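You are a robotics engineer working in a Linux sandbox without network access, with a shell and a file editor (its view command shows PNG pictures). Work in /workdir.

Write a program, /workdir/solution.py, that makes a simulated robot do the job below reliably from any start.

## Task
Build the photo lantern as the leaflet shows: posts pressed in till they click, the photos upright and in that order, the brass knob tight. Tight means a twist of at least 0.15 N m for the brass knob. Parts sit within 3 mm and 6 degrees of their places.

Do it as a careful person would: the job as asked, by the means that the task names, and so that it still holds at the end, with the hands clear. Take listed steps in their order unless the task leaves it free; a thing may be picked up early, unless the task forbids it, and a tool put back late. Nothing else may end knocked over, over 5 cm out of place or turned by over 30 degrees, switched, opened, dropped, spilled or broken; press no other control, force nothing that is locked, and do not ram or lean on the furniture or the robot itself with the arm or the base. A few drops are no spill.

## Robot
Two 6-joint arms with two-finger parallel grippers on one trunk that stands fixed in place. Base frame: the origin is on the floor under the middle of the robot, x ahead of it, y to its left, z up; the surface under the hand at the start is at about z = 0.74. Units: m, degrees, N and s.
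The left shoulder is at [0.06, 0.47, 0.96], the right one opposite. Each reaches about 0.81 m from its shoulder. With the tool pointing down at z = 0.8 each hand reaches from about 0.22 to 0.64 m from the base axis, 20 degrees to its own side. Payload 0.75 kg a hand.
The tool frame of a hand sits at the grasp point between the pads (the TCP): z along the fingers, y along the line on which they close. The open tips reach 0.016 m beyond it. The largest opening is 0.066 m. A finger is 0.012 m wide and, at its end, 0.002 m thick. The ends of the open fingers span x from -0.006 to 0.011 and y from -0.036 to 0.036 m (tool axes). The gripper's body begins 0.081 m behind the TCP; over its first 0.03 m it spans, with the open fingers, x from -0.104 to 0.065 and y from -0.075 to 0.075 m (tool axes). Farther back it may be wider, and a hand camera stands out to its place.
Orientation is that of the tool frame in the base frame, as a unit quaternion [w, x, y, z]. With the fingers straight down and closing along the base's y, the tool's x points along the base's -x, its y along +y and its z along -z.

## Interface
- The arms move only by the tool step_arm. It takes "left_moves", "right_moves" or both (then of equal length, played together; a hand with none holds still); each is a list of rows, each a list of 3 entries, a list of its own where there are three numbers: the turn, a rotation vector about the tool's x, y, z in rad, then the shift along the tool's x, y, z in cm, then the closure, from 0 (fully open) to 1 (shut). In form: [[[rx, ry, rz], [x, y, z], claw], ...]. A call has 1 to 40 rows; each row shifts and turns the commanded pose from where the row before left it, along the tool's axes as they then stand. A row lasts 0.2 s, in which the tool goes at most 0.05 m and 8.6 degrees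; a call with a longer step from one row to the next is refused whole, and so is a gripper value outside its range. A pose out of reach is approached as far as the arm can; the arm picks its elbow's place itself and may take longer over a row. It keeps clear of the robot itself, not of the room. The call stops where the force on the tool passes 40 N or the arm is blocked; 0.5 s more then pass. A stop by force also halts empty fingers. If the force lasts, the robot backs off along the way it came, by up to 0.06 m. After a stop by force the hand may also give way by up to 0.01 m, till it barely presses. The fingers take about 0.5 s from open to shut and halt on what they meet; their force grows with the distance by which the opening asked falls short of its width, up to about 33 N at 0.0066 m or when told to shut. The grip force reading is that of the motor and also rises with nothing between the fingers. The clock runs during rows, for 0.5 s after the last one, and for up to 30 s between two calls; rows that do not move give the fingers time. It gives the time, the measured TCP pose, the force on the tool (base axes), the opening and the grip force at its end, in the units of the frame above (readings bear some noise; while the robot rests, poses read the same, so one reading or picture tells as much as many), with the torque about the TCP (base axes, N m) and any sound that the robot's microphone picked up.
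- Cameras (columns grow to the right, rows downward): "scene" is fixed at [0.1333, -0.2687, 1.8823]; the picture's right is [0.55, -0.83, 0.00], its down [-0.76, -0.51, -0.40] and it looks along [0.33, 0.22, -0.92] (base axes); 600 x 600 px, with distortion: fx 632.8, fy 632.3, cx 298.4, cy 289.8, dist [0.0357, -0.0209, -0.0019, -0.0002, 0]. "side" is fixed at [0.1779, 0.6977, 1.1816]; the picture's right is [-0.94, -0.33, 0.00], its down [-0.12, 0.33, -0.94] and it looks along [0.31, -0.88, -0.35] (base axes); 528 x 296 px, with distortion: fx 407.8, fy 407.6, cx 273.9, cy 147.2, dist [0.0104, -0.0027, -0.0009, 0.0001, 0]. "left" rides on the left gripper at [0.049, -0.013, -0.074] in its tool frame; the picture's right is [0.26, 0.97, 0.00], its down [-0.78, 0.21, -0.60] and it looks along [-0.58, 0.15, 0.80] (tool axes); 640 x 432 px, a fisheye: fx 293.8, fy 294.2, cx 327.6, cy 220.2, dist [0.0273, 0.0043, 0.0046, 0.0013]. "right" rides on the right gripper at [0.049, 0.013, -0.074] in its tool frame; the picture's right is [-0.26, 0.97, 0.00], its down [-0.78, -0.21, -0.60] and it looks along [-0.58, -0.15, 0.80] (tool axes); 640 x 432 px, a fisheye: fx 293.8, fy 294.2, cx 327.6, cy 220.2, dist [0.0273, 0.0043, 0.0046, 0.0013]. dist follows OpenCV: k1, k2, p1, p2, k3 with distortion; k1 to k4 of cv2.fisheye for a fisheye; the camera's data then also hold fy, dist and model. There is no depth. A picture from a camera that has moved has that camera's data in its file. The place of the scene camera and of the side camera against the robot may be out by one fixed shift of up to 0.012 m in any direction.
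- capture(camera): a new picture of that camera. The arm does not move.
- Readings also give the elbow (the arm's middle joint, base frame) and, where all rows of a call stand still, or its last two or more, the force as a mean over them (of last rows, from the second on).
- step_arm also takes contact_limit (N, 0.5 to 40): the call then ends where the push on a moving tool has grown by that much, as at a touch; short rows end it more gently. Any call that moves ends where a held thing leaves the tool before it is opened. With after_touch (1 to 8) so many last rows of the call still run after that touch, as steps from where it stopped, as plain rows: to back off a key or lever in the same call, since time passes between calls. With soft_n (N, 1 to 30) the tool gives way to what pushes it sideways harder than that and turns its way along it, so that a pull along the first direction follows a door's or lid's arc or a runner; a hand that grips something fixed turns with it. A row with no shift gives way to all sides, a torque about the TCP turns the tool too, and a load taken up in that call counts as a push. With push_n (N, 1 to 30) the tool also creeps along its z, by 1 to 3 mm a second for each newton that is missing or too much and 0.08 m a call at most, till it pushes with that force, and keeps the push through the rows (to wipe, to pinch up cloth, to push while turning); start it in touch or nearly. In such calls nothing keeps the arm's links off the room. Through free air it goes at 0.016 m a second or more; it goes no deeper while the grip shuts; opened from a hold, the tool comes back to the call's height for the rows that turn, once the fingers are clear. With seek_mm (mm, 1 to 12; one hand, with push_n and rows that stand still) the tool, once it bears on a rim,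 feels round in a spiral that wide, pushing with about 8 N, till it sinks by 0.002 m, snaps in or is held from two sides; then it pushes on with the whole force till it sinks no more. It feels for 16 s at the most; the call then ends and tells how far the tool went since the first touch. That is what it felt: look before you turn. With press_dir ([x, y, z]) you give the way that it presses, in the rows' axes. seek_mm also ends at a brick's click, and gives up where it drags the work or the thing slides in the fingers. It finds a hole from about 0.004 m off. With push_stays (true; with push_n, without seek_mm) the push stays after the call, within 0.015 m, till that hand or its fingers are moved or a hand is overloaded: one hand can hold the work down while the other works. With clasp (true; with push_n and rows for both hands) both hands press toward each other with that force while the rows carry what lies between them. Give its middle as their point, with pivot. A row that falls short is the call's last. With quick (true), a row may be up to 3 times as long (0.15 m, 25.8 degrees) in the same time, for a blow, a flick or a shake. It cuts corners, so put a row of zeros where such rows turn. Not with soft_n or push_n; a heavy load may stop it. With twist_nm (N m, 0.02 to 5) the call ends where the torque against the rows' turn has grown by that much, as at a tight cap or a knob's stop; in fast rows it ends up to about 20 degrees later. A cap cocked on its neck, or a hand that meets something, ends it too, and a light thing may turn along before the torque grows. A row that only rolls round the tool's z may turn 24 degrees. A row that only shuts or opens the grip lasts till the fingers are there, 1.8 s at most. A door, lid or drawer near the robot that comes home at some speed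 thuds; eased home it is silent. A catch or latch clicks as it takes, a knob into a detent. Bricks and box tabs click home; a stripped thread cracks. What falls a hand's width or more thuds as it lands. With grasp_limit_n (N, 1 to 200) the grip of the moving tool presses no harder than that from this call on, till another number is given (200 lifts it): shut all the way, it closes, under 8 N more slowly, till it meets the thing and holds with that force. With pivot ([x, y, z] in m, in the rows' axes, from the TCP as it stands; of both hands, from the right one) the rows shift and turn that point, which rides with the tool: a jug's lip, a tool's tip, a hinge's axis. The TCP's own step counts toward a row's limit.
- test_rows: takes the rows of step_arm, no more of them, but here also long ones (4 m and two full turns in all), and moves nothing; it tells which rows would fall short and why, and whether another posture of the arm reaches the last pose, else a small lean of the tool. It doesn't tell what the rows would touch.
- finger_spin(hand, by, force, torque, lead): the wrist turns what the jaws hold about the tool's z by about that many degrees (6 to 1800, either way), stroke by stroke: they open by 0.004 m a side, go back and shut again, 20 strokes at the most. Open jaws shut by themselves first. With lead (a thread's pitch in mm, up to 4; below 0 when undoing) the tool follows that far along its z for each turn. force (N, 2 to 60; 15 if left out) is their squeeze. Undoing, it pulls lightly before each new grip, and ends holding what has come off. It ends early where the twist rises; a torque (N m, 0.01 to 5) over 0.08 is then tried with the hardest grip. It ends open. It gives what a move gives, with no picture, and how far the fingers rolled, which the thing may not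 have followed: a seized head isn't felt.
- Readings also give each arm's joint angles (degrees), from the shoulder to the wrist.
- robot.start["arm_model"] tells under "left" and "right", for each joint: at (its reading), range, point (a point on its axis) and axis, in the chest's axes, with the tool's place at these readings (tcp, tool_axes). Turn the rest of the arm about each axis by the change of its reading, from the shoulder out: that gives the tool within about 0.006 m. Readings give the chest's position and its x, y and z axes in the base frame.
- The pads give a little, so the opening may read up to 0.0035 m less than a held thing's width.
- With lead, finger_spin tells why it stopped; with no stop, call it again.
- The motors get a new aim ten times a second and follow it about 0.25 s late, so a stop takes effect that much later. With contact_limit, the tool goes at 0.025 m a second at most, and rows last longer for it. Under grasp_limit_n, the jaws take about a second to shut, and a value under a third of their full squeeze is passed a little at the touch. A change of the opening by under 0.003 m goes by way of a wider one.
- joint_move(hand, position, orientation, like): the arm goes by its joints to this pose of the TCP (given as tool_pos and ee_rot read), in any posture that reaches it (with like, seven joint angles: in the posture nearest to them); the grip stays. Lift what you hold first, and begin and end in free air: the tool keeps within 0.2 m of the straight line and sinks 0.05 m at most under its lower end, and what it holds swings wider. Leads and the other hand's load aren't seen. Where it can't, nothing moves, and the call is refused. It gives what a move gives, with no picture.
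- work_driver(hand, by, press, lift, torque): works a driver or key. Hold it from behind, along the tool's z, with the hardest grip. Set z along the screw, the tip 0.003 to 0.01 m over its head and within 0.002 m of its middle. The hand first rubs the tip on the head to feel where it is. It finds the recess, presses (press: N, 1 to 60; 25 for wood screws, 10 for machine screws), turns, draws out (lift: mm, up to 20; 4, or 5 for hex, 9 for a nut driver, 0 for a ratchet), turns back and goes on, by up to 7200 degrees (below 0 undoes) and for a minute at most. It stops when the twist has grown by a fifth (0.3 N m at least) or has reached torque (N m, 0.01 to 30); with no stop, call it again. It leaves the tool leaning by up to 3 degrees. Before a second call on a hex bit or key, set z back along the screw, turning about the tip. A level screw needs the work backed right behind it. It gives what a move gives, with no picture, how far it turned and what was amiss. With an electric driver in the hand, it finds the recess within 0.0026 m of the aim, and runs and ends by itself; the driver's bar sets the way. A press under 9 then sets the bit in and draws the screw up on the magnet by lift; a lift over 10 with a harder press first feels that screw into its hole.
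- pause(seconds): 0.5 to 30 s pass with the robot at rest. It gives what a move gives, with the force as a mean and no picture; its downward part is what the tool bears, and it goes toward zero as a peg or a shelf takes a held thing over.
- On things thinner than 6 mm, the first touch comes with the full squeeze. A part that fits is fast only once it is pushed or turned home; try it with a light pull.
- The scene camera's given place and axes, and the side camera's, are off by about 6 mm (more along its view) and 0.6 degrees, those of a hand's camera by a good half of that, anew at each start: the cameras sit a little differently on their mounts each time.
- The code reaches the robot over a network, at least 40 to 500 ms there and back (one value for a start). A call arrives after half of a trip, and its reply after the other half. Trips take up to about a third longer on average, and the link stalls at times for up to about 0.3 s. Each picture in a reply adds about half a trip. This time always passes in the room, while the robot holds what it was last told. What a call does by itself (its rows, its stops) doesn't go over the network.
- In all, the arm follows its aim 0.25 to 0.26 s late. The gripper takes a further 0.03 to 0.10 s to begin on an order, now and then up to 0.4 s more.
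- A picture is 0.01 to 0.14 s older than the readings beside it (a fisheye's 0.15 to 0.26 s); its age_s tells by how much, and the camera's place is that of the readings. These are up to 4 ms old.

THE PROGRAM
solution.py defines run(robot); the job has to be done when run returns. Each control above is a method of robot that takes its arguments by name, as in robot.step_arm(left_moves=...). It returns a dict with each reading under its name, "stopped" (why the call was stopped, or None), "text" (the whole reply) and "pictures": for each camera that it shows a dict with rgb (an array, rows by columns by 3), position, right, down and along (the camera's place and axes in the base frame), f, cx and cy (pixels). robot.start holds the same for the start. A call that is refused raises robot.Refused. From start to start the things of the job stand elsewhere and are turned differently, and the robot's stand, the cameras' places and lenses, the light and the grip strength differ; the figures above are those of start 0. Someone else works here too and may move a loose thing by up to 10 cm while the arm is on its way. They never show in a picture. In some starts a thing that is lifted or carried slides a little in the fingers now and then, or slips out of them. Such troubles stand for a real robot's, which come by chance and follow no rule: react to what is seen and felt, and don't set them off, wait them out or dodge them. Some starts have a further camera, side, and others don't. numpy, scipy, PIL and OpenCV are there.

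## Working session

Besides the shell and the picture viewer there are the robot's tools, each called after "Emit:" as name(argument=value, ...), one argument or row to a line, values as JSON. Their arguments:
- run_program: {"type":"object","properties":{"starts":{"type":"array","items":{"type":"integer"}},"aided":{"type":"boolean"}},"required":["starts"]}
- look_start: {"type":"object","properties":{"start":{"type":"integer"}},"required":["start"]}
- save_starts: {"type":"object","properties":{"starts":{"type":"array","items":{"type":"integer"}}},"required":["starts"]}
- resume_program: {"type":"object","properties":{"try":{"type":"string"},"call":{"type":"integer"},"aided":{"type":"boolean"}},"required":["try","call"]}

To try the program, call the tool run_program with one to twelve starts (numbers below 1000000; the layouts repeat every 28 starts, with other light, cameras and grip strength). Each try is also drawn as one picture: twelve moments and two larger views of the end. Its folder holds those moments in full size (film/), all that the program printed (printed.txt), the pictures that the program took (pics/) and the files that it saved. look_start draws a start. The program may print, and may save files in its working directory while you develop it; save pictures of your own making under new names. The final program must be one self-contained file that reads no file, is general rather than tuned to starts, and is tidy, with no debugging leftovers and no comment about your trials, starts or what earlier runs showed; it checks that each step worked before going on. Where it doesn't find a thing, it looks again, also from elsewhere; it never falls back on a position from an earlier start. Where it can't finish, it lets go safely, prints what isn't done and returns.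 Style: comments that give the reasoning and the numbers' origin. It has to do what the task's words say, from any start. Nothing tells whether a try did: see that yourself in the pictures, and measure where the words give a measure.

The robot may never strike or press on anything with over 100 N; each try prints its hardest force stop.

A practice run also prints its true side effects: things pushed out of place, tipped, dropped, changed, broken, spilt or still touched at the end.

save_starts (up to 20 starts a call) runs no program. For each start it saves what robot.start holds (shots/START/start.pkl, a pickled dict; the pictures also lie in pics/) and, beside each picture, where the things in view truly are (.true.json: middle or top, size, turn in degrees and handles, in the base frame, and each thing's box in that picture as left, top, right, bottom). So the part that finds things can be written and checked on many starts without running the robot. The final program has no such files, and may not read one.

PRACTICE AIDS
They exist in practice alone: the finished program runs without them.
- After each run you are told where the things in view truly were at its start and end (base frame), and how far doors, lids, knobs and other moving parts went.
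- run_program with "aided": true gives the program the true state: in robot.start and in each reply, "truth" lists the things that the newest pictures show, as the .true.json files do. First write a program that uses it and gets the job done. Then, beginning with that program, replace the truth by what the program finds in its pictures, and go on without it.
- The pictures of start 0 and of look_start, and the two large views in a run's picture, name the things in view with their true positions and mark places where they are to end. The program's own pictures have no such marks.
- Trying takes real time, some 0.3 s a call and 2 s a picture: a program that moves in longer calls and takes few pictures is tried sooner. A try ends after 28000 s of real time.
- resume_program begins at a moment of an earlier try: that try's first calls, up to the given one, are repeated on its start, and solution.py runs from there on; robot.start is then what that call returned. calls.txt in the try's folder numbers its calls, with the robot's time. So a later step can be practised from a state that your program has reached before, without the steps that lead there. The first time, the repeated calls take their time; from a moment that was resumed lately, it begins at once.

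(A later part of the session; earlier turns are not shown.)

Emit:
run_program(
  starts=[4,7,16,20,12],
  aided=true,
)

```text
start 4: the program ran to its end; ended at 1098 s after 368 calls; force stops 0; side effects: none; picture: runs/022_start4/film.png
truly, at the start (base frame, m): weighted lantern base middle [0.38, -0.016, 0.764], turned 157.0 degrees; flameless votive middle [0.55, -0.132, 0.782], turned -4.0 degrees; spring photo middle [0.485, 0.162, 0.799], turned -89.0 degrees; summer photo middle [0.598, 0.289, 0.799], turned -89.0 degrees; autumn photo middle [0.483, 0.287, 0.799], turned -89.0 degrees; winter photo middle [0.6, 0.164, 0.799], turned -89.0 degrees; roof deck middle [0.343, 0.175, 0.78], turned -7.0 degrees; pitched roof middle [0.368, -0.2, 0.766], turned -89.0 degrees; roof cowl middle [0.587, -0.016, 0.755], turned -175.0 degrees; grooved post middle [0.602, -0.111, 0.812], turned -89.0 degrees; grooved post middle [0.603, -0.171, 0.812], turned -89.0 degrees; grooved post middle [0.604, -0.231, 0.812], turned -89.0 degrees; grooved post middle [0.605, -0.291, 0.812], turned -89.0 degrees; brass knob middle [0.359, -0.304, 0.759], turned 119.0 degrees; lantern project board middle [0.465, 0.012, 0.751], turned -89.0 degrees; yellow baby t-shirt middle [0.553, -0.878, 0.765], its own corners (two of the hem, then the upper outer ends) [[0.509, -0.857, 0.746], [0.541, -0.861, 0.747], [0.491, -0.848, 0.748], [0.584, -0.932, 0.746]], the middle of its top edge [0.561, -0.809, 0.747], 28% lying open
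truly, at the end (base frame, m): weighted lantern base middle [0.38, -0.016, 0.764], turned 157.0 degrees; flameless votive middle [0.478, -0.412, 0.773], turned 46.0 degrees; spring photo middle [0.485, 0.162, 0.799], turned -89.0 degrees; summer photo middle [0.598, 0.289, 0.799], turned -89.0 degrees; autumn photo middle [0.483, 0.287, 0.799], turned -89.0 degrees; winter photo middle [0.6, 0.164, 0.799], turned -89.0 degrees; roof deck middle [0.343, 0.175, 0.78], turned -7.0 degrees; pitched roof middle [0.368, -0.2, 0.766], turned -89.0 degrees; roof cowl middle [0.382, -0.444, 0.746], turned -169.0 degrees; grooved post middle [0.603, -0.11, 0.812], turned 91.0 degrees; grooved post middle [0.603, -0.171, 0.812], turned -89.0 degrees; grooved post middle [0.604, -0.231, 0.812], turned -89.0 degrees; grooved post middle [0.605, -0.291, 0.812], turned -89.0 degrees; lantern project board middle [0.465, 0.012, 0.751], turned -89.0 degrees; lantern leaflet middle [0.774, 0.0, 0.873], turned -89.0 degrees
real 1403 cpu 416

start 7: the program ran to its end; ended at 449 s after 174 calls; force stops 0; side effects: none; picture: runs/022_start7/film.png
truly, at the start (base frame, m): weighted lantern base middle [0.41, 0.006, 0.764], turned -175.0 degrees; flameless votive middle [0.362, -0.152, 0.782], turned -175.0 degrees; spring photo middle [0.442, 0.165, 0.799], turned -90.0 degrees; summer photo middle [0.557, 0.29, 0.799], turned -90.0 degrees; autumn photo middle [0.442, 0.29, 0.799], turned -90.0 degrees; winter photo middle [0.557, 0.165, 0.799], turned -90.0 degrees; roof deck middle [0.339, 0.253, 0.78], turned -151.0 degrees; pitched roof middle [0.349, -0.313, 0.766], turned -112.0 degrees; roof cowl middle [0.279, -0.188, 0.755], turned -28.0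 degrees; grooved post middle [0.555, -0.11, 0.812], turned -90.0 degrees; grooved post middle [0.555, -0.17, 0.812], turned -90.0 degrees; grooved post middle [0.555, -0.23, 0.812], turned -90.0 degrees; grooved post middle [0.555, -0.29, 0.812], turned -90.0 degrees; brass knob middle [0.51, -0.38, 0.75], turned -132.0 degrees; lantern project board middle [0.42, 0.015, 0.751], turned -90.0 degrees
truly, at the end (base frame, m): weighted lantern base middle [0.41, 0.006, 0.764], turned -175.0 degrees; flameless votive middle [0.424, -0.158, 0.782], turned 35.0 degrees; spring photo middle [0.442, 0.165, 0.799], turned -90.0 degrees; summer photo middle [0.557, 0.29, 0.799], turned -90.0 degrees; autumn photo middle [0.442, 0.29, 0.799], turned -90.0 degrees; winter photo middle [0.557, 0.165, 0.799], turned -90.0 degrees; roof deck middle [0.339, 0.253, 0.78], turned -151.0 degrees; pitched roof middle [0.349, -0.313, 0.766], turned -112.0 degrees; roof cowl middle [0.325, -0.475, 0.746], turned 56.0 degrees; grooved post middle [0.556, -0.109, 0.812], turned -89.0 degrees; grooved post middle [0.555, -0.17, 0.812], turned -90.0 degrees; grooved post middle [0.555, -0.23, 0.812], turned -90.0 degrees; grooved post middle [0.555, -0.29, 0.812], turned -90.0 degrees; brass knob middle [0.38, -0.202, 0.759], turned 62.0 degrees; lantern project board middle [0.42, 0.015, 0.751], turned -90.0 degrees; lantern leaflet middle [0.727, 0.131, 0.873], turned -93.0 degrees
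real 570 cpu 114

start 16: the program ran to its end; ended at 503 s after 211 calls; force stops 0; side effects: none; picture: runs/022_start16/film.png
truly, at the start (base frame, m): weighted lantern base middle [0.409, -0.101, 0.764], turned 75.0 degrees; flameless votive middle [0.416, -0.304, 0.782], turned -133.0 degrees; spring photo middle [0.442, 0.065, 0.799], turned -90.0 degrees; summer photo middle [0.557, 0.19, 0.799], turned -90.0 degrees; autumn photo middle [0.442, 0.19, 0.799], turned -90.0 degrees; winter photo middle [0.557, 0.065, 0.799], turned -90.0 degrees; roof deck middle [0.345, 0.149, 0.78], turned 40.0 degrees; pitched roof middle [0.308, -0.394, 0.766], turned 105.0 degrees; roof cowl middle [0.278, -0.169, 0.755], turned -13.0 degrees; grooved post middle [0.555, -0.21, 0.812], turned -90.0 degrees; grooved post middle [0.555, -0.27, 0.812], turned -90.0 degrees; grooved post middle [0.555, -0.33, 0.812], turned -90.0 degrees; grooved post middle [0.555, -0.39, 0.812], turned -90.0 degrees; brass knob middle [0.414, -0.389, 0.759], turned 150.0 degrees; lantern project board middle [0.42, -0.085, 0.751], turned -90.0 degrees
truly, at the end (base frame, m): weighted lantern base middle [0.409, -0.101, 0.764], turned 75.0 degrees; flameless votive middle [0.472, -0.587, 0.773], turned 2.0 degrees; spring photo middle [0.442, 0.065, 0.799], turned -90.0 degrees; summer photo middle [0.557, 0.19, 0.799], turned -90.0 degrees; autumn photo middle [0.442, 0.19, 0.799], turned -90.0 degrees; winter photo middle [0.557, 0.065, 0.799], turned -90.0 degrees; roof deck middle [0.345, 0.149, 0.78], turned 40.0 degrees; pitched roof middle [0.308, -0.394, 0.766], turned 105.0 degrees; roof cowl middle [0.284, -0.57, 0.746], turned -171.0 degrees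; grooved post middle [0.224, -0.563, 0.75], turned -177.0 degrees; grooved post middle [0.555, -0.27, 0.812], turned -90.0 degrees; grooved post middle [0.555, -0.33, 0.812], turned -90.0 degrees; grooved post middle [0.555, -0.39, 0.812], turned -90.0 degrees; brass knob middle [0.446, -0.486, 0.75], turned -122.0 degrees
real 676 cpu 144

start 20: the program ran to its end; ended at 503 s after 205 calls; force stops 0; side effects: none; picture: runs/022_start20/film.png
truly, at the start (base frame, m): weighted lantern base middle [0.383, -0.056, 0.764], turned -64.0 degrees; flameless votive middle [0.539, -0.386, 0.782], turned -40.0 degrees; spring photo middle [0.492, 0.065, 0.799], turned -90.0 degrees; summer photo middle [0.607, 0.19, 0.799], turned -90.0 degrees; autumn photo middle [0.492, 0.19, 0.799], turned -90.0 degrees; winter photo middle [0.607, 0.065, 0.799], turned -90.0 degrees; roof deck middle [0.403, 0.163, 0.78], turned -19.0 degrees; pitched roof middle [0.361, -0.226, 0.766], turned -92.0 degrees; roof cowl middle [0.464, -0.281, 0.755], turned -7.0 degrees; grooved post middle [0.605, -0.21, 0.812], turned -90.0 degrees; grooved post middle [0.605, -0.27, 0.812], turned -90.0 degrees; grooved post middle [0.605, -0.33, 0.812], turned -90.0 degrees; grooved post middle [0.605, -0.39, 0.812], turned -90.0 degrees; brass knob middle [0.304, -0.34, 0.759], turned 155.0 degrees; yellow baby t-shirt middle [0.553, -0.978, 0.765], its own corners (two of the hem, then the upper outer ends) [[0.509, -0.957, 0.746], [0.541, -0.961, 0.747], [0.491, -0.948, 0.748], [0.584, -1.032, 0.746]], the middle of its top edge [0.561, -0.909, 0.747], 28% lying open; linen basket middle [0.545, -0.97, 0.757], turned -90.0 degrees
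truly, at the end (base frame, m): weighted lantern base middle [0.383, -0.056, 0.764], turned -64.0 degrees; flameless votive middle [0.471, -0.541, 0.773], turned 164.0 degrees; spring photo middle [0.492, 0.065, 0.799], turned -90.0 degrees; summer photo middle [0.607, 0.19, 0.799], turned -90.0 degrees; autumn photo middle [0.492, 0.19, 0.799], turned -90.0 degrees; winter photo middle [0.607, 0.065, 0.799], turned -90.0 degrees; roof deck middle [0.403, 0.163, 0.78], turned -19.0 degrees; pitched roof middle [0.361, -0.226, 0.766], turned -92.0 degrees; roof cowl middle [0.368, -0.535, 0.746], turned -106.0 degrees; grooved post middle [0.606, -0.209, 0.812], turned 179.0 degrees; grooved post middle [0.605, -0.27, 0.812], turned -90.0 degrees; grooved post middle [0.605, -0.33, 0.812], turned -90.0 degrees; grooved post middle [0.605, -0.39, 0.812], turned -90.0 degrees; brass knob middle [0.345, -0.41, 0.759], turned 170.0 degrees; lantern project board middle [0.47, -0.085, 0.751], turned -90.0 degrees; lantern leaflet middle [0.778, -0.167, 0.873], turned -91.0 degrees
real 632 cpu 123

start 12: the program ran to its end; ended at 518 s after 198 calls; force stops 0; side effects: none; picture: runs/022_start12/film.png
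truly, at the start (base frame, m): weighted lantern base middle [0.46, 0.065, 0.764], turned -90.0 degrees; flameless votive middle [0.423, -0.166, 0.782], turned -85.0 degrees; spring photo middle [0.442, 0.215, 0.799], turned -90.0 degrees; summer photo middle [0.557, 0.34, 0.799], turned -90.0 degrees; autumn photo middle [0.442, 0.34, 0.799], turned -90.0 degrees; winter photo middle [0.557, 0.215, 0.799], turned -90.0 degrees; roof deck middle [0.363, 0.311, 0.78], turned 97.0 degrees; pitched roof middle [0.318, -0.209, 0.766], turned 180.0 degrees; roof cowl middle [0.348, 0.132, 0.755], turned -152.0 degrees; grooved post middle [0.555, -0.06, 0.812], turned -90.0 degrees; grooved post middle [0.555, -0.12, 0.812], turned -90.0 degrees; grooved post middle [0.555, -0.18, 0.812], turned -90.0 degrees; grooved post middle [0.555, -0.24, 0.812], turned -90.0 degrees; brass knob middle [0.34, -0.064, 0.759], turned -178.0 degrees; lantern project board middle [0.42, 0.065, 0.751], turned -90.0 degrees
truly, at the end (base frame, m): weighted lantern base middle [0.46, 0.065, 0.764], turned -90.0 degrees; flameless votive middle [0.441, -0.224, 0.782], turned -87.0 degrees; spring photo middle [0.442, 0.215, 0.799], turned -90.0 degrees; summer photo middle [0.557, 0.34, 0.799], turned -90.0 degrees; autumn photo middle [0.442, 0.34, 0.799], turned -90.0 degrees; winter photo middle [0.557, 0.215, 0.799], turned -90.0 degrees; roof deck middle [0.363, 0.311, 0.78], turned 97.0 degrees; pitched roof middle [0.318, -0.209, 0.766], turned 179.0 degrees; roof cowl middle [0.365, 0.515, 0.746], turned 10.0 degrees; grooved post middle [0.359, -0.441, 0.75], turned -84.0 degrees; grooved post middle [0.555, -0.12, 0.812], turned -90.0 degrees; grooved post middle [0.555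, -0.18, 0.812], turned -90.0 degrees; grooved post middle [0.555, -0.24, 0.812], turned -90.0 degrees; brass knob middle [0.448, -0.334, 0.75], turned 145.0 degrees; lantern project board middle [0.42, 0.065, 0.751], turned -90.0 degrees; lantern leaflet middle [0.726, 0.069, 0.873], turned -86.0 degrees
real 696 cpu 183
```

```bash
cd /workdir/runs && cat > ../dev/brief.sh <<'EOF'
grep -E "TRUTH|TROUBLE|MOVE|close [a-z]+ [01]|tipping|Error|line " $1/log.txt | grep -v "close up" | sed 's/array//g; s/np.float64//g; s/  */ /g; s/[][(),]//g; s/\. / /g; s/0\././g; s/TRUTH/T/' | uniq | tr '\n' ';' | cut -c1-${2:-1800}; echo
EOF
for s in 4 7 16 20 12; do echo "== $s"; bash ../dev/brief.sh 022_start$s 1500; done
```

```text
== 4
 close votive .3 264 -21 760 90; close votive .57  316 -438 759 89;T votive .353 -.448 .76 90  349 -434 760 89 False; tipping cost .3;MOVE votive  316 -438 759  468 -399 740 89 0;T votive .473 -.414 .773 0  469 -401 773 0 False; close knob .13 279 293 753 90; close knob .14  288 -297 753 90; close knob .0 False; close knob .16 282 36 753 90; close knob .15 182 374 753 90; close knob .14 652 100 761 180;T knob None  414 -425 756 63 True; tipping cost .3;MOVE knob  404 -426 751  419 -475 740 63 0;TROUBLE 139 the knob isn't where it was;T knob .434 -.626 .752 96  414 -425 756 63 True; close knob .21 187 256 753 90; close knob .18 559 -31 770 180; close knob .0 False; close knob .2  660 -143 740 0; close knob .14 247 -92 761 180; close knob .18 267 298 753 90; close knob .13 651 109 761 180;T knob None 193 247 753 90 False; tipping cost inf;TROUBLE 193 the knob has fallen over and can't be stood up;T knob None 193 247 753 90 False; tipping cost inf;TROUBLE 195 the knob has fallen over and can't be stood up;T knob None 193 247 753 90 False; close cowl .36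  248 -141 766 90;T cowl .382 -.444 .746 0  246 -147 766 90 False; tipping cost 4.2;MOVE cowl  248 -141 766  369 -451 766 90 90;TROUBLE 238 the fingers didn't close on the cowl;T cowl .382 -.444 .746 0 240 -86 766 90 True; close cowl .35  248 -140 766 90;T cowl .382 -.444 .746 0  246 -145 766 90 False; tipping cost 4.2;MOVE cowl  248 -140 766  369 -451 766 90 90;TROUBLE 265 the fingers didn't close on the cowl;T cowl .382 -.444 .7

== 7
 close votive .56  342 -485 760 89;T votive .366 -.485 .76 90  375 -487 761 89 False; tipping cost .2;MOVE votive  342 -485 760  427 -162 749 89 0;T votive .423 -.159 .782 0  431 -161 782 0 False; close knob .38  391 -204 749 0;T knob .38 -.202 .759 180  391 -204 759 0 False; close cowl .44  333 -477 740 0;T cowl .325 -.475 .746 0  333 -477 746 0 False; close post .59  400 -425 748 89;T post .439 -.436 .75 90  446 -436 749 89 False; tipping cost .6;MOVE post  400 -425 748  561 -111 763 89 0;T post .556 -.109 .812 0  562 -110 810 0 False;

== 16
 close votive .58  311 -516 760 89;T votive .345 -.526 .76 90  343 -522 760 89 False; tipping cost .3;MOVE votive  311 -516 760  469 -580 740 89 0;T votive .472 -.587 .773 0  472 -580 773 0 False; close knob .41  393 -580 753 90;T knob .386 -.582 .753 94  383 -576 753 90 False; tipping cost 3.2;MOVE knob  393 -580 753  344 -556 753 90 90; tipping cost .3;MOVE knob  343 -557 753  444 -480 740 90 0;T knob .446 -.486 .75 180  443 -492 751 0 False; close cowl .0 False; close cowl .32 198 260 766 90;T cowl .284 -.57 .746 0 204 258 766 90 False; tipping cost inf;TROUBLE 174 the cowl has fallen over and can't be stood up;T cowl .284 -.57 .746 0 204 258 766 90 False; tipping cost inf;TROUBLE 176 the cowl has fallen over and can't be stood up;T cowl .284 -.57 .746 0 204 258 766 90 False; tipping cost inf;TROUBLE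 178 the cowl has fallen over and can't be stood up;T cowl .284 -.57 .746 0 204 258 766 90 False; close post .0 False; close post .48  185 -594 750 90;T post .224 -.563 .75 90  219 -561 750 90 False; tipping cost inf;TROUBLE 207 the post has fallen over and can't be stood up;T post .224 -.563 .75 90  219 -561 750 90 False; tipping cost inf;TROUBLE 209 the post has fallen over and can't be stood up;T post .224 -.563 .75 90  219 -561 750 90 False; tipping cost inf;TROUBLE 211 the post has fallen over and can't be stood up;T post .224 -.563 .75 90  219 -561 750 90 False;

== 20
 close votive .61  271 -481 758 92;T votive .309 -.478 .76 90  304 -484 757 92 False; tipping cost .3;MOVE votive  271 -481 758  463 -542 740 92 0;T votive .472 -.534 .773 0  466 -541 773 0 False; close knob .3  413 -517 753 90; close knob .37  408 -516 753 74;T knob .412 -.509 .753 94  398 -513 756 74 False; tipping cost .6;MOVE knob  408 -516 753  338 -416 749 74 0;T knob .345 -.41 .759 180  338 -416 760 0 False; close cowl .44  360 -541 740 0;T cowl .368 -.535 .746 0  360 -541 746 0 False; close post .52  399 -428 759 95;T post .444 -.452 .756 96  436 -458 755 95 False; tipping cost 2.4;MOVE post  399 -428 759  600 -217 763 95 0;T post .606 -.209 .812 0  601 -217 810 0 False;

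== 12
TROUBLE in set-up the votive isn't where it was;T votive .441 -.224 .782 0  443 -222 782 0 False; close knob .48  418 -374 752 176;T knob .413 -.382 .75 180  419 -374 742 176 False; tipping cost 4.0;MOVE knob  418 -374 752  397 -383 753 176 90; tipping cost .3;MOVE knob  399 -380 753  447 -333 740 90 0;T knob .448 -.334 .75 0  451 -331 751 0 False; close cowl .47 356 484 746 179;T cowl .357 .483 .746 0 356 484 740 179 False; tipping cost 14.2;MOVE cowl 356 484 746 393 517 766 179 90;TROUBLE 148 the cowl isn't where it was;T cowl .365 .515 .746 180 402 518 766 90 True; close cowl .37  165 -152 762 146;T cowl .365 .515 .746 180  168 -152 757 146 False; tipping cost inf;TROUBLE 156 the cowl has fallen over and can't be stood up;T cowl .365 .515 .746 180  168 -152 757 146 False; tipping cost inf;TROUBLE 158 the cowl has fallen over and can't be stood up;T cowl .365 .515 .746 180  168 -152 757 146 False; close post .24 230 116 750 90; close post .0 False; close post .22 182 590 750 90; close post .42  579 -279 762 0;T post .555 -.24 .812 0  579 -279 809 0 False;
```

```bash
cd /workdir; ls; wc -l src/*; cat build.py; cat dev/ed.py
```

```text
build.py
dev
pics
runs
shots
solution.py
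src
start0
tmp
    89 src/10_geometry.py
   163 src/20_shape.py
   187 src/30_parts.py
   130 src/35_kit.py
   316 src/40_vision.py
   176 src/45_finder.py
   264 src/50_arm.py
   258 src/60_bench.py
   260 src/70_plan.py
   397 src/80_steps.py
  2240 total
import glob,sys,re
s=''.join(open(f).read() for f in sorted(glob.glob('/workdir/src/*.py')))
mode=sys.argv[1] if len(sys.argv)>1 else 'final'
if mode!='final':
    s+='\n\nAIDED = %s\n'%(mode=='aided')+open('/workdir/dev/hook.py').read()+''.join(open(f).read() for f in sys.argv[2:])
else:
    s=re.sub(r'(?m)^ *(note|note_fit|state)\(.*\n','',s)
    s=s.replace('ok = arm.settle','arm.settle').replace('reply = arm.glide','arm.glide')
open('/workdir/solution.py','w').write(s)
print(len(s.split('\n')),'lines')
def sub(f,a,b,c=1):
    f='/workdir/'+f;s=open(f).read(); assert a in s,(f,a); open(f,'w').write(s.replace(a,b) if c==0 else s.replace(a,b,c))
def between(f,a,b,new):
    f='/workdir/'+f;s=open(f).read(); i=s.index(a); j=s.index(b,i) if b else len(s); open(f,'w').write(s[:i]+new+s[j:])
```

```bash
cd /workdir; cat src/10_geometry* src/20_shape* src/30_parts*
```

```text
import collections
import contextlib
import copy
import functools
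import itertools

import cv2
import numpy as np
from scipy.spatial import ConvexHull, cKDTree
from scipy.spatial.transform import Rotation

MM = 1e-3
DEG = np.pi / 180
X, Y, Z = np.eye(3)


# ---------------------------------------------------------------------------
# Rigid motions. Poses are 4 x 4 matrices; a small change of a pose is six
# numbers: a shift and a turn about the pose's own origin, in the outer axes.
# ---------------------------------------------------------------------------

def turn(vector):
    """The rotation matrix of a rotation vector."""
    return cv2.Rodrigues(np.asarray(vector, float))[0]


def turn_vector(matrix):
    return Rotation.from_matrix(matrix).as_rotvec()


def pose(place=(0, 0, 0), axes=np.eye(3)):
    out = np.eye(4)
    out[:3, :3], out[:3, 3] = axes, place
    return out


def upright(x, y, z, yaw=0.0):
    return pose((x, y, z), turn(yaw * Z))


def inverse(a):
    return pose(-a[:3, :3].T @ a[:3, 3], a[:3, :3].T)


def carry(a, points):
    return points @ a[:3, :3].T + a[:3, 3]


def nudged(a, change):
    return pose(a[:3, 3] + change[:3], turn(change[3:]) @ a[:3, :3])


def shifted(a, shift):
    return pose(a[:3, 3] + shift, a[:3, :3])


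def gap(a, b):
    """The change that takes pose b to pose a."""
    return np.r_[a[:3, 3] - b[:3, 3], turn_vector(a[:3, :3] @ b[:3, :3].T)]


def yaw_of(a):
    return np.arctan2(a[1, 0] - a[0, 1], a[0, 0] + a[1, 1])


def tilt_of(a):
    return np.arccos(np.clip(a[2, 2], -1, 1))


def wrap(angle, period=2 * np.pi):
    return (angle + period / 2) % period - period / 2


def norm(v):
    return np.linalg.norm(v, axis=-1)


def spread(mm, degrees):
    """A pose covariance from standard deviations (one number, or one an axis)."""
    return np.diag(np.r_[np.ones(3) * mm * MM, np.ones(3) * degrees * DEG] ** 2)


def both(axes):
    """Turns the shift and the turn of a change into other axes."""
    return np.kron(np.eye(2), axes)


def turned_cov(cov, axes):
    return both(axes) @ cov @ both(axes).T


# ---------------------------------------------------------------------------
# Shapes: the edges that a thing shows in a picture, and convex solids that
# hide edges and that the hands have to keep clear of. Built in millimetres.
# ---------------------------------------------------------------------------

STEP, LINE, HOLE = 0, 1, 2  # any change of colour; a pale printed line; a rim that is dark inside


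class Solid:
    def __init__(self, corners):
        self.corners = np.asarray(corners, float)
        hull = ConvexHull(self.corners)
        self.planes = np.unique(hull.equations.round(6), axis=0)
        self.middle = (self.corners.min(0) + self.corners.max(0)) / 2
        self.radius = norm(self.corners - self.middle).max()
        ends = self.corners[np.c_[hull.simplices.ravel(), np.roll(hull.simplices, 1, 1).ravel()]]
        self.skin = np.concatenate([np.linspace(a, b, int(norm(b - a) / (8 * MM)) + 2) for a, b in ends])

    def hides(self, eye, points, margin):
        """Which of the lines of sight from eye to points pass through the solid, grown by margin."""
        outside = self.planes[:, :3] @ eye + self.planes[:, 3] - margin
        rate = (points - eye) @ self.planes[:, :3].T + 1e-12
        cross = -outside / rate
        enter = np.where(rate < 0, cross, 0).max(1)
        leave = np.where(rate > 0, cross, 1).min(1)
        return np.maximum(enter, 0) < np.minimum(leave, 1)

    def clearance(self, points):
        """Distance to the farthest face plane: never more than the true distance."""
        return (points @ self.planes[:, :3].T + self.planes[:, 3]).max(-1)


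def square(half, z, x=0.0, y=0.0, half_y=None):
    a, b = half, half if half_y is None else half_y
    return [(x - a, y - b, z), (x + a, y - b, z), (x + a, y + b, z), (x - a, y + b, z)]


def ring(radius, z, x=0.0, y=0.0, sides=24):
    a = np.arange(sides) * 2 * np.pi / sides
    return list(np.c_[x + radius * np.cos(a), y + radius * np.sin(a), np.full(sides, z)])


class Shape:
    def __init__(self):
        # A row of edges: point (3), direction (3), length stood for, kind, number of the edge.
        self.edges = np.zeros((0, 9))
        self.cones = []
        self.solids = []

    def _edge(self, points, directions, length, kind):
        number = self.edges[-1, 8] + 1 if len(self.edges) else 0
        rest = np.tile([length * MM, kind, number], (len(points), 1))
        self.edges = np.r_[self.edges, np.c_[points * MM, directions, rest]]

    def line(self, a, b, kind=STEP, pitch=1.0):
        a, b = np.array(a, float), np.array(b, float)
        length = norm(b - a)
        n = max(2, round(length / pitch))
        share = (np.arange(n)[:, None] + 0.5) / n
        self._edge(a + share * (b - a), np.tile((b - a) / length, (n, 1)), length / n, kind)

    def loop(self, corners, kind=STEP, pitch=1.0):
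        for a, b in zip(corners, corners[1:] + corners[:1]):
            self.line(a, b, kind, pitch)

    def circle(self, radius, z, x=0.0, y=0.0, kind=STEP):
        n = max(16, round(2 * np.pi * radius))
        points = np.array(ring(radius, z, x, y, n))
        self._edge(points, np.cross(Z, points - (x, y, z)) / radius, 2 * np.pi * radius / n, kind)

    def solid(self, corners):
        self.solids.append(Solid(np.array(corners) * MM))

    def block(self, foot, top, pitch=1.0):
        """A solid between two outlines, with all its edges."""
        self.loop(foot, pitch=pitch)
        self.loop(top, pitch=pitch)
        for a, b in zip(foot, top):
            self.line(a, b, pitch=pitch)
        self.solid(foot + top)

    def cone(self, r0, z0, r1, z1):
        """A round piece on the z axis. Its outline depends on where it is seen from."""
        self.cones.append(np.array([r0, z0, r1, z1]) * MM)
        self.solid(ring(r0, z0) + ring(r1, z1))

    def skin(self):
        """Points all over the solids, thinned out to one in 4 mm; corners come first."""
        points = np.concatenate([s.corners for s in self.solids] + [s.skin for s in self.solids])
        return points[np.unique(np.floor(points / (4 * MM)), axis=0, return_index=True)[1]]

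    def box(self):
        return self.skin.min(0), self.skin.max(0)

    def core(self):
        """Points well inside: from whichever side, their pixels show the thing's colour."""
        low, high = self.box
        points = np.random.default_rng(0).uniform(low, high, (4000, 3))
        depth = -np.min([s.clearance(points) for s in self.solids], 0)
        return points[depth > min(0.4 * depth.max(), 3 * MM)][:40]

    def clearance(self, points, enough):
        points = points[((points > self.box[0] - enough) & (points < self.box[1] + enough)).all(1)]
        return min(s.clearance(points).min(initial=enough) for s in self.solids) if len(points) else enough

    def seen_from(self, eye):
        """All edge rows, with the outlines of the round pieces for this eye."""
        rows = [self.edges]
        x, y, z = eye
        for r0, z0, r1, z1 in self.cones:
            ratio = (r0 + (r1 - r0) * (z - z0) / (z1 - z0)) / (np.hypot(x, y) + 1e-9)
            for side in (-1, 1) if abs(ratio) < 1 else ():
                angle = np.arctan2(y, x) + side * np.arccos(ratio)
                out = np.array([np.cos(angle), np.sin(angle), 0])
                a, b = r0 * out + z0 * Z, r1 * out + z1 * Z
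                n = max(1, round(norm(b - a) / MM))
                rest = np.r_[(b - a) / norm(b - a), norm(b - a) / n, STEP, 5000 + side]
                rows.append(np.c_[a + (np.arange(n)[:, None] + 0.5) / n * (b - a), np.tile(rest, (n, 1))])
        return np.concatenate(rows)


class Thing:
    """A shape at a pose, with the covariance of that pose. It may ride on another thing, its carrier."""

    def __init__(self, name, shape, at, cov=None, margin=-0.3 * MM):
        self.name, self.shape, self.own, self.cov, self.carrier = name, shape, at, cov, None
        self.margin = margin  # below zero, so that a solid doesn't hide the edges on its own skin

    @property
    def pose(self):
        return self.carrier.pose @ self.own if self.carrier else self.own

    @pose.setter
    def pose(self, at):
        self.own = inverse(self.carrier.pose) @ at if self.carrier else at

    @property
    def middle(self):
        return carry(self.pose, sum(self.shape.box) / 2)

    @property
    def radius(self):
        return norm(self.shape.box[1] - self.shape.box[0]) / 2

    def at(self, other_pose, margin=None):
        """A stand-in for this thing at another pose."""
        return Thing(self.name, self.shape, other_pose, self.cov, self.margin if margin is None else margin)

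    def overlaps(self, other):
        return other.shape.clearance(carry(inverse(other.pose) @ self.pose, self.shape.core), 0) < 0

    def distance(self, other, enough):
        """How far the two are apart (below zero if they overlap), counted up to enough."""
        if norm(self.middle - other.middle) > self.radius + other.radius + enough:
            return enough
        between = inverse(other.pose) @ self.pose
        return min(other.shape.clearance(carry(between, self.shape.skin), enough),
                   self.shape.clearance(carry(inverse(between), other.shape.skin), enough))


# ---------------------------------------------------------------------------
# The kit and the hand. Sizes are in millimetres, measured in close-up pictures.
# A part's origin lies under its middle, on the face that it rests on when built in.
# ---------------------------------------------------------------------------

TABLE_Z = 0.74                  # m, as the task says
BOARD_Z = TABLE_Z + 9 * MM      # the top of the project board
BOARD_HALF = (174.3, 349.5)
RACK_PLACES = [(135, y, 13.8) for y in (-125, -185, -245, -305)]
STAND_PLACES = [(x, y, 0) for x in (25.2, 140.2) for y in (150, 275)]

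CORNER = 45         # from the lantern's axis to a post's, along either side
BASE_TOP = 30
RECESS_FLOOR = 25
TENON = 13          # a post's square foot
POST_TOP = 102
PEG_TOP = 111
DECK_TOP = 10
BLOCK_TOP = 43
STUD_TOP = 62
ROOF_TOP = 34
COWL_TOP = 12


def board_shape():
    shape = Shape()
    shape.loop(square(BOARD_HALF[0], 0, half_y=BOARD_HALF[1]), pitch=2)
    for x in range(-150, 151, 50):
        shape.line((x, -325, 0), (x, 325, 0), LINE, 2)
    for y in range(-325, 326, 50):
        shape.line((-150, y, 0), (150, y, 0), LINE, 2)
    shape.block(square(16, 0, 135, -215, 110), square(16, 13.7, 135, -215, 110))
    for x, y, _ in STAND_PLACES:
        shape.block(square(11, 0, x, y, 46), square(11, 13.7, x, y, 46))
    return shape


def leaflet_shape():
    """A card that leans back on a foot."""
    shape = Shape()
    front = [(-95, -210, 10), (-95, 210, 10), (60, 210, 265), (60, -210, 265)]
    shape.loop(front, pitch=3)
    shape.solid(front + square(97, 0, half_y=210))
    return shape


def base_shape():
    shape = Shape()
    shape.block(square(60, 0), square(60, BASE_TOP))
    for x, y, _ in square(CORNER, 0):
        shape.loop(square(6, BASE_TOP, x, y), HOLE)
    shape.circle(21, BASE_TOP)
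    return shape


def post_shape():
    shape = Shape()
    half, groove, core = 9.9, 2.7, 5.4
    outline = []
    for quarter in range(4):
        axes = turn(quarter * 90 * DEG * Z)
        outline += [axes @ (x, y, 0) for x, y in
                    ((half, -groove), (core, -groove), (core, groove), (half, groove), (half, half))]
        shape.solid([axes @ corner for corner in itertools.product((groove, half), (groove, half), (0, POST_TOP))])
        for foot in (outline[-5], outline[-2], outline[-1]):
            shape.line(foot, foot + POST_TOP * Z)
    shape.solid(square(core, 0) + square(core, POST_TOP))
    shape.loop(outline)
    shape.loop([corner + POST_TOP * Z for corner in outline])
    shape.cone(3, POST_TOP, 3, 108)
    shape.cone(3, 108, 1.9, PEG_TOP)
    shape.circle(1.9, PEG_TOP)
    shape.block(square(5.6, 0.3 - TENON), square(5.6, 0))
    return shape


def photo_shape():
    shape = Shape()
    shape.block(square(2, 0, half_y=39), square(2, 100, half_y=39))
    for x in (-2, 2):  # the picture is printed on both faces
        shape.loop([(x, -26.4, 12.4), (x, 26.4, 12.4), (x, 26.4, 87.6), (x, -26.4, 87.6)])
    return shape


def votive_shape():
    shape = Shape()
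    shape.cone(19.9, 0, 19.9, 47.5)
    shape.circle(19.9, 0)
    shape.circle(19.9, 47.5)
    shape.cone(2, 47, 3.8, 53)
    shape.cone(3.8, 53, 0.8, 66)
    return shape


def deck_shape():
    shape = Shape()
    shape.block(square(60, 0), square(60, DECK_TOP - 0.3))
    for x, y, _ in square(CORNER, 0):
        shape.circle(3.5, DECK_TOP - 0.3, x, y, HOLE)
    shape.block(square(10, DECK_TOP), square(10, 41))
    shape.solid(square(10, 41) + square(8.7, BLOCK_TOP))
    shape.loop(square(8.7, BLOCK_TOP))
    shape.cone(2.9, BLOCK_TOP, 2.9, STUD_TOP)
    shape.circle(2.9, STUD_TOP)
    return shape


def roof_shape():
    shape = Shape()
    shape.block(square(52, 0), square(52, 3))
    shape.block(square(19, 22), square(19, ROOF_TOP))
    for a, b in zip(square(52, 3), square(19, 22)):
        shape.line(a, b)
    shape.solid(square(52, 3) + square(19, 22))
    shape.loop(square(10.6, ROOF_TOP), HOLE)
    return shape


def cowl_shape():
    shape = Shape()
    shape.cone(25.9, 0, 25.9, 7.9)
    shape.cone(25.9, 7.9, 3.3, COWL_TOP)
    shape.circle(25.9, 0)
    shape.circle(25.9, 7.9)
    shape.circle(3.3, COWL_TOP, kind=HOLE)
    shape.circle(3.3, 0, kind=HOLE)
    return shape


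def knob_shape():
    shape = Shape()
    shape.cone(12.8, 0, 12.8, 14.7)
    shape.cone(12.8, 14.7, 9, 18)
    shape.cone(9, 18, 3, 21)
    shape.circle(12.8, 0)
    shape.circle(12.8, 14.7)
    shape.circle(3, 0, kind=HOLE)
    return shape


def finger_shape(side):
    """In the tool's axes, with y counted from the finger's tip outward."""
    def points(*rows):
        return [(x, side * y, z) for x, y, z in rows]

    shape = Shape()
    near, far, back = (9, 0, 16), (-1, 0, 16), (9, 1.5, 16)
    near_root, far_root, back_root = (19.2, 6.1, -38.5), (-25.2, 6.5, -53), (19.6, 24.4, -37)
    window = (3.7, 1.6, 1.9), (-16, 6.8, -55)
    for edge in ((near, far), (near, near_root), (far, far_root), (back, back_root), window):
        shape.line(*points(*edge))
    shape.solid(points(near, far, back, (-1, 1.5, 16), near_root, far_root, back_root, (-25.2, 26, -53),
                       (-22, 8, -60), (20, 8, -60), (20, 28, -60)))
    knuckle = ((20, -38), (26, -42), (28.5, -47), (27.5, -53), (21, -59))
    shape.solid(points(*[(x, y, z) for x, z in knuckle for y in (7, 13 - z / 4)]))
    shape.solid(points(*itertools.product((-34, 21), (7.5, 28), (-54, -85))))
    return shape


def palm_shape():
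    """The gripper's body, its camera, the bracket opposite and the wrist, within the task's bounds."""
    shape = Shape()
    shape.solid(square(32, -81, half_y=75) + square(32, -111, half_y=75))
    shape.solid(square(15, -66, 47, 0, 28) + square(17, -81, 49, 0, 28) + square(17, -104, 49, 0, 28))
    shape.solid(square(36, -88, -68, 0, 28) + square(36, -150, -68, 0, 28))
    shape.solid(ring(42, -111, sides=8) + ring(42, -240, sides=8))
    return shape


def link_shape():
    """The upper arm or the forearm, along z."""
    shape = Shape()
    shape.solid(ring(48, -40, sides=6) + ring(48, 330, sides=6))
    return shape


def trunk_shape():
    """The slab that carries both arms, seen from midway between the shoulders."""
    shape = Shape()
    shape.solid(square(135, -115, half_y=620) + square(135, -220, half_y=620))
    return shape


FINGERS = {side: finger_shape(side) for side in (-1, 1)}
PALM, LINK = palm_shape(), link_shape()
```

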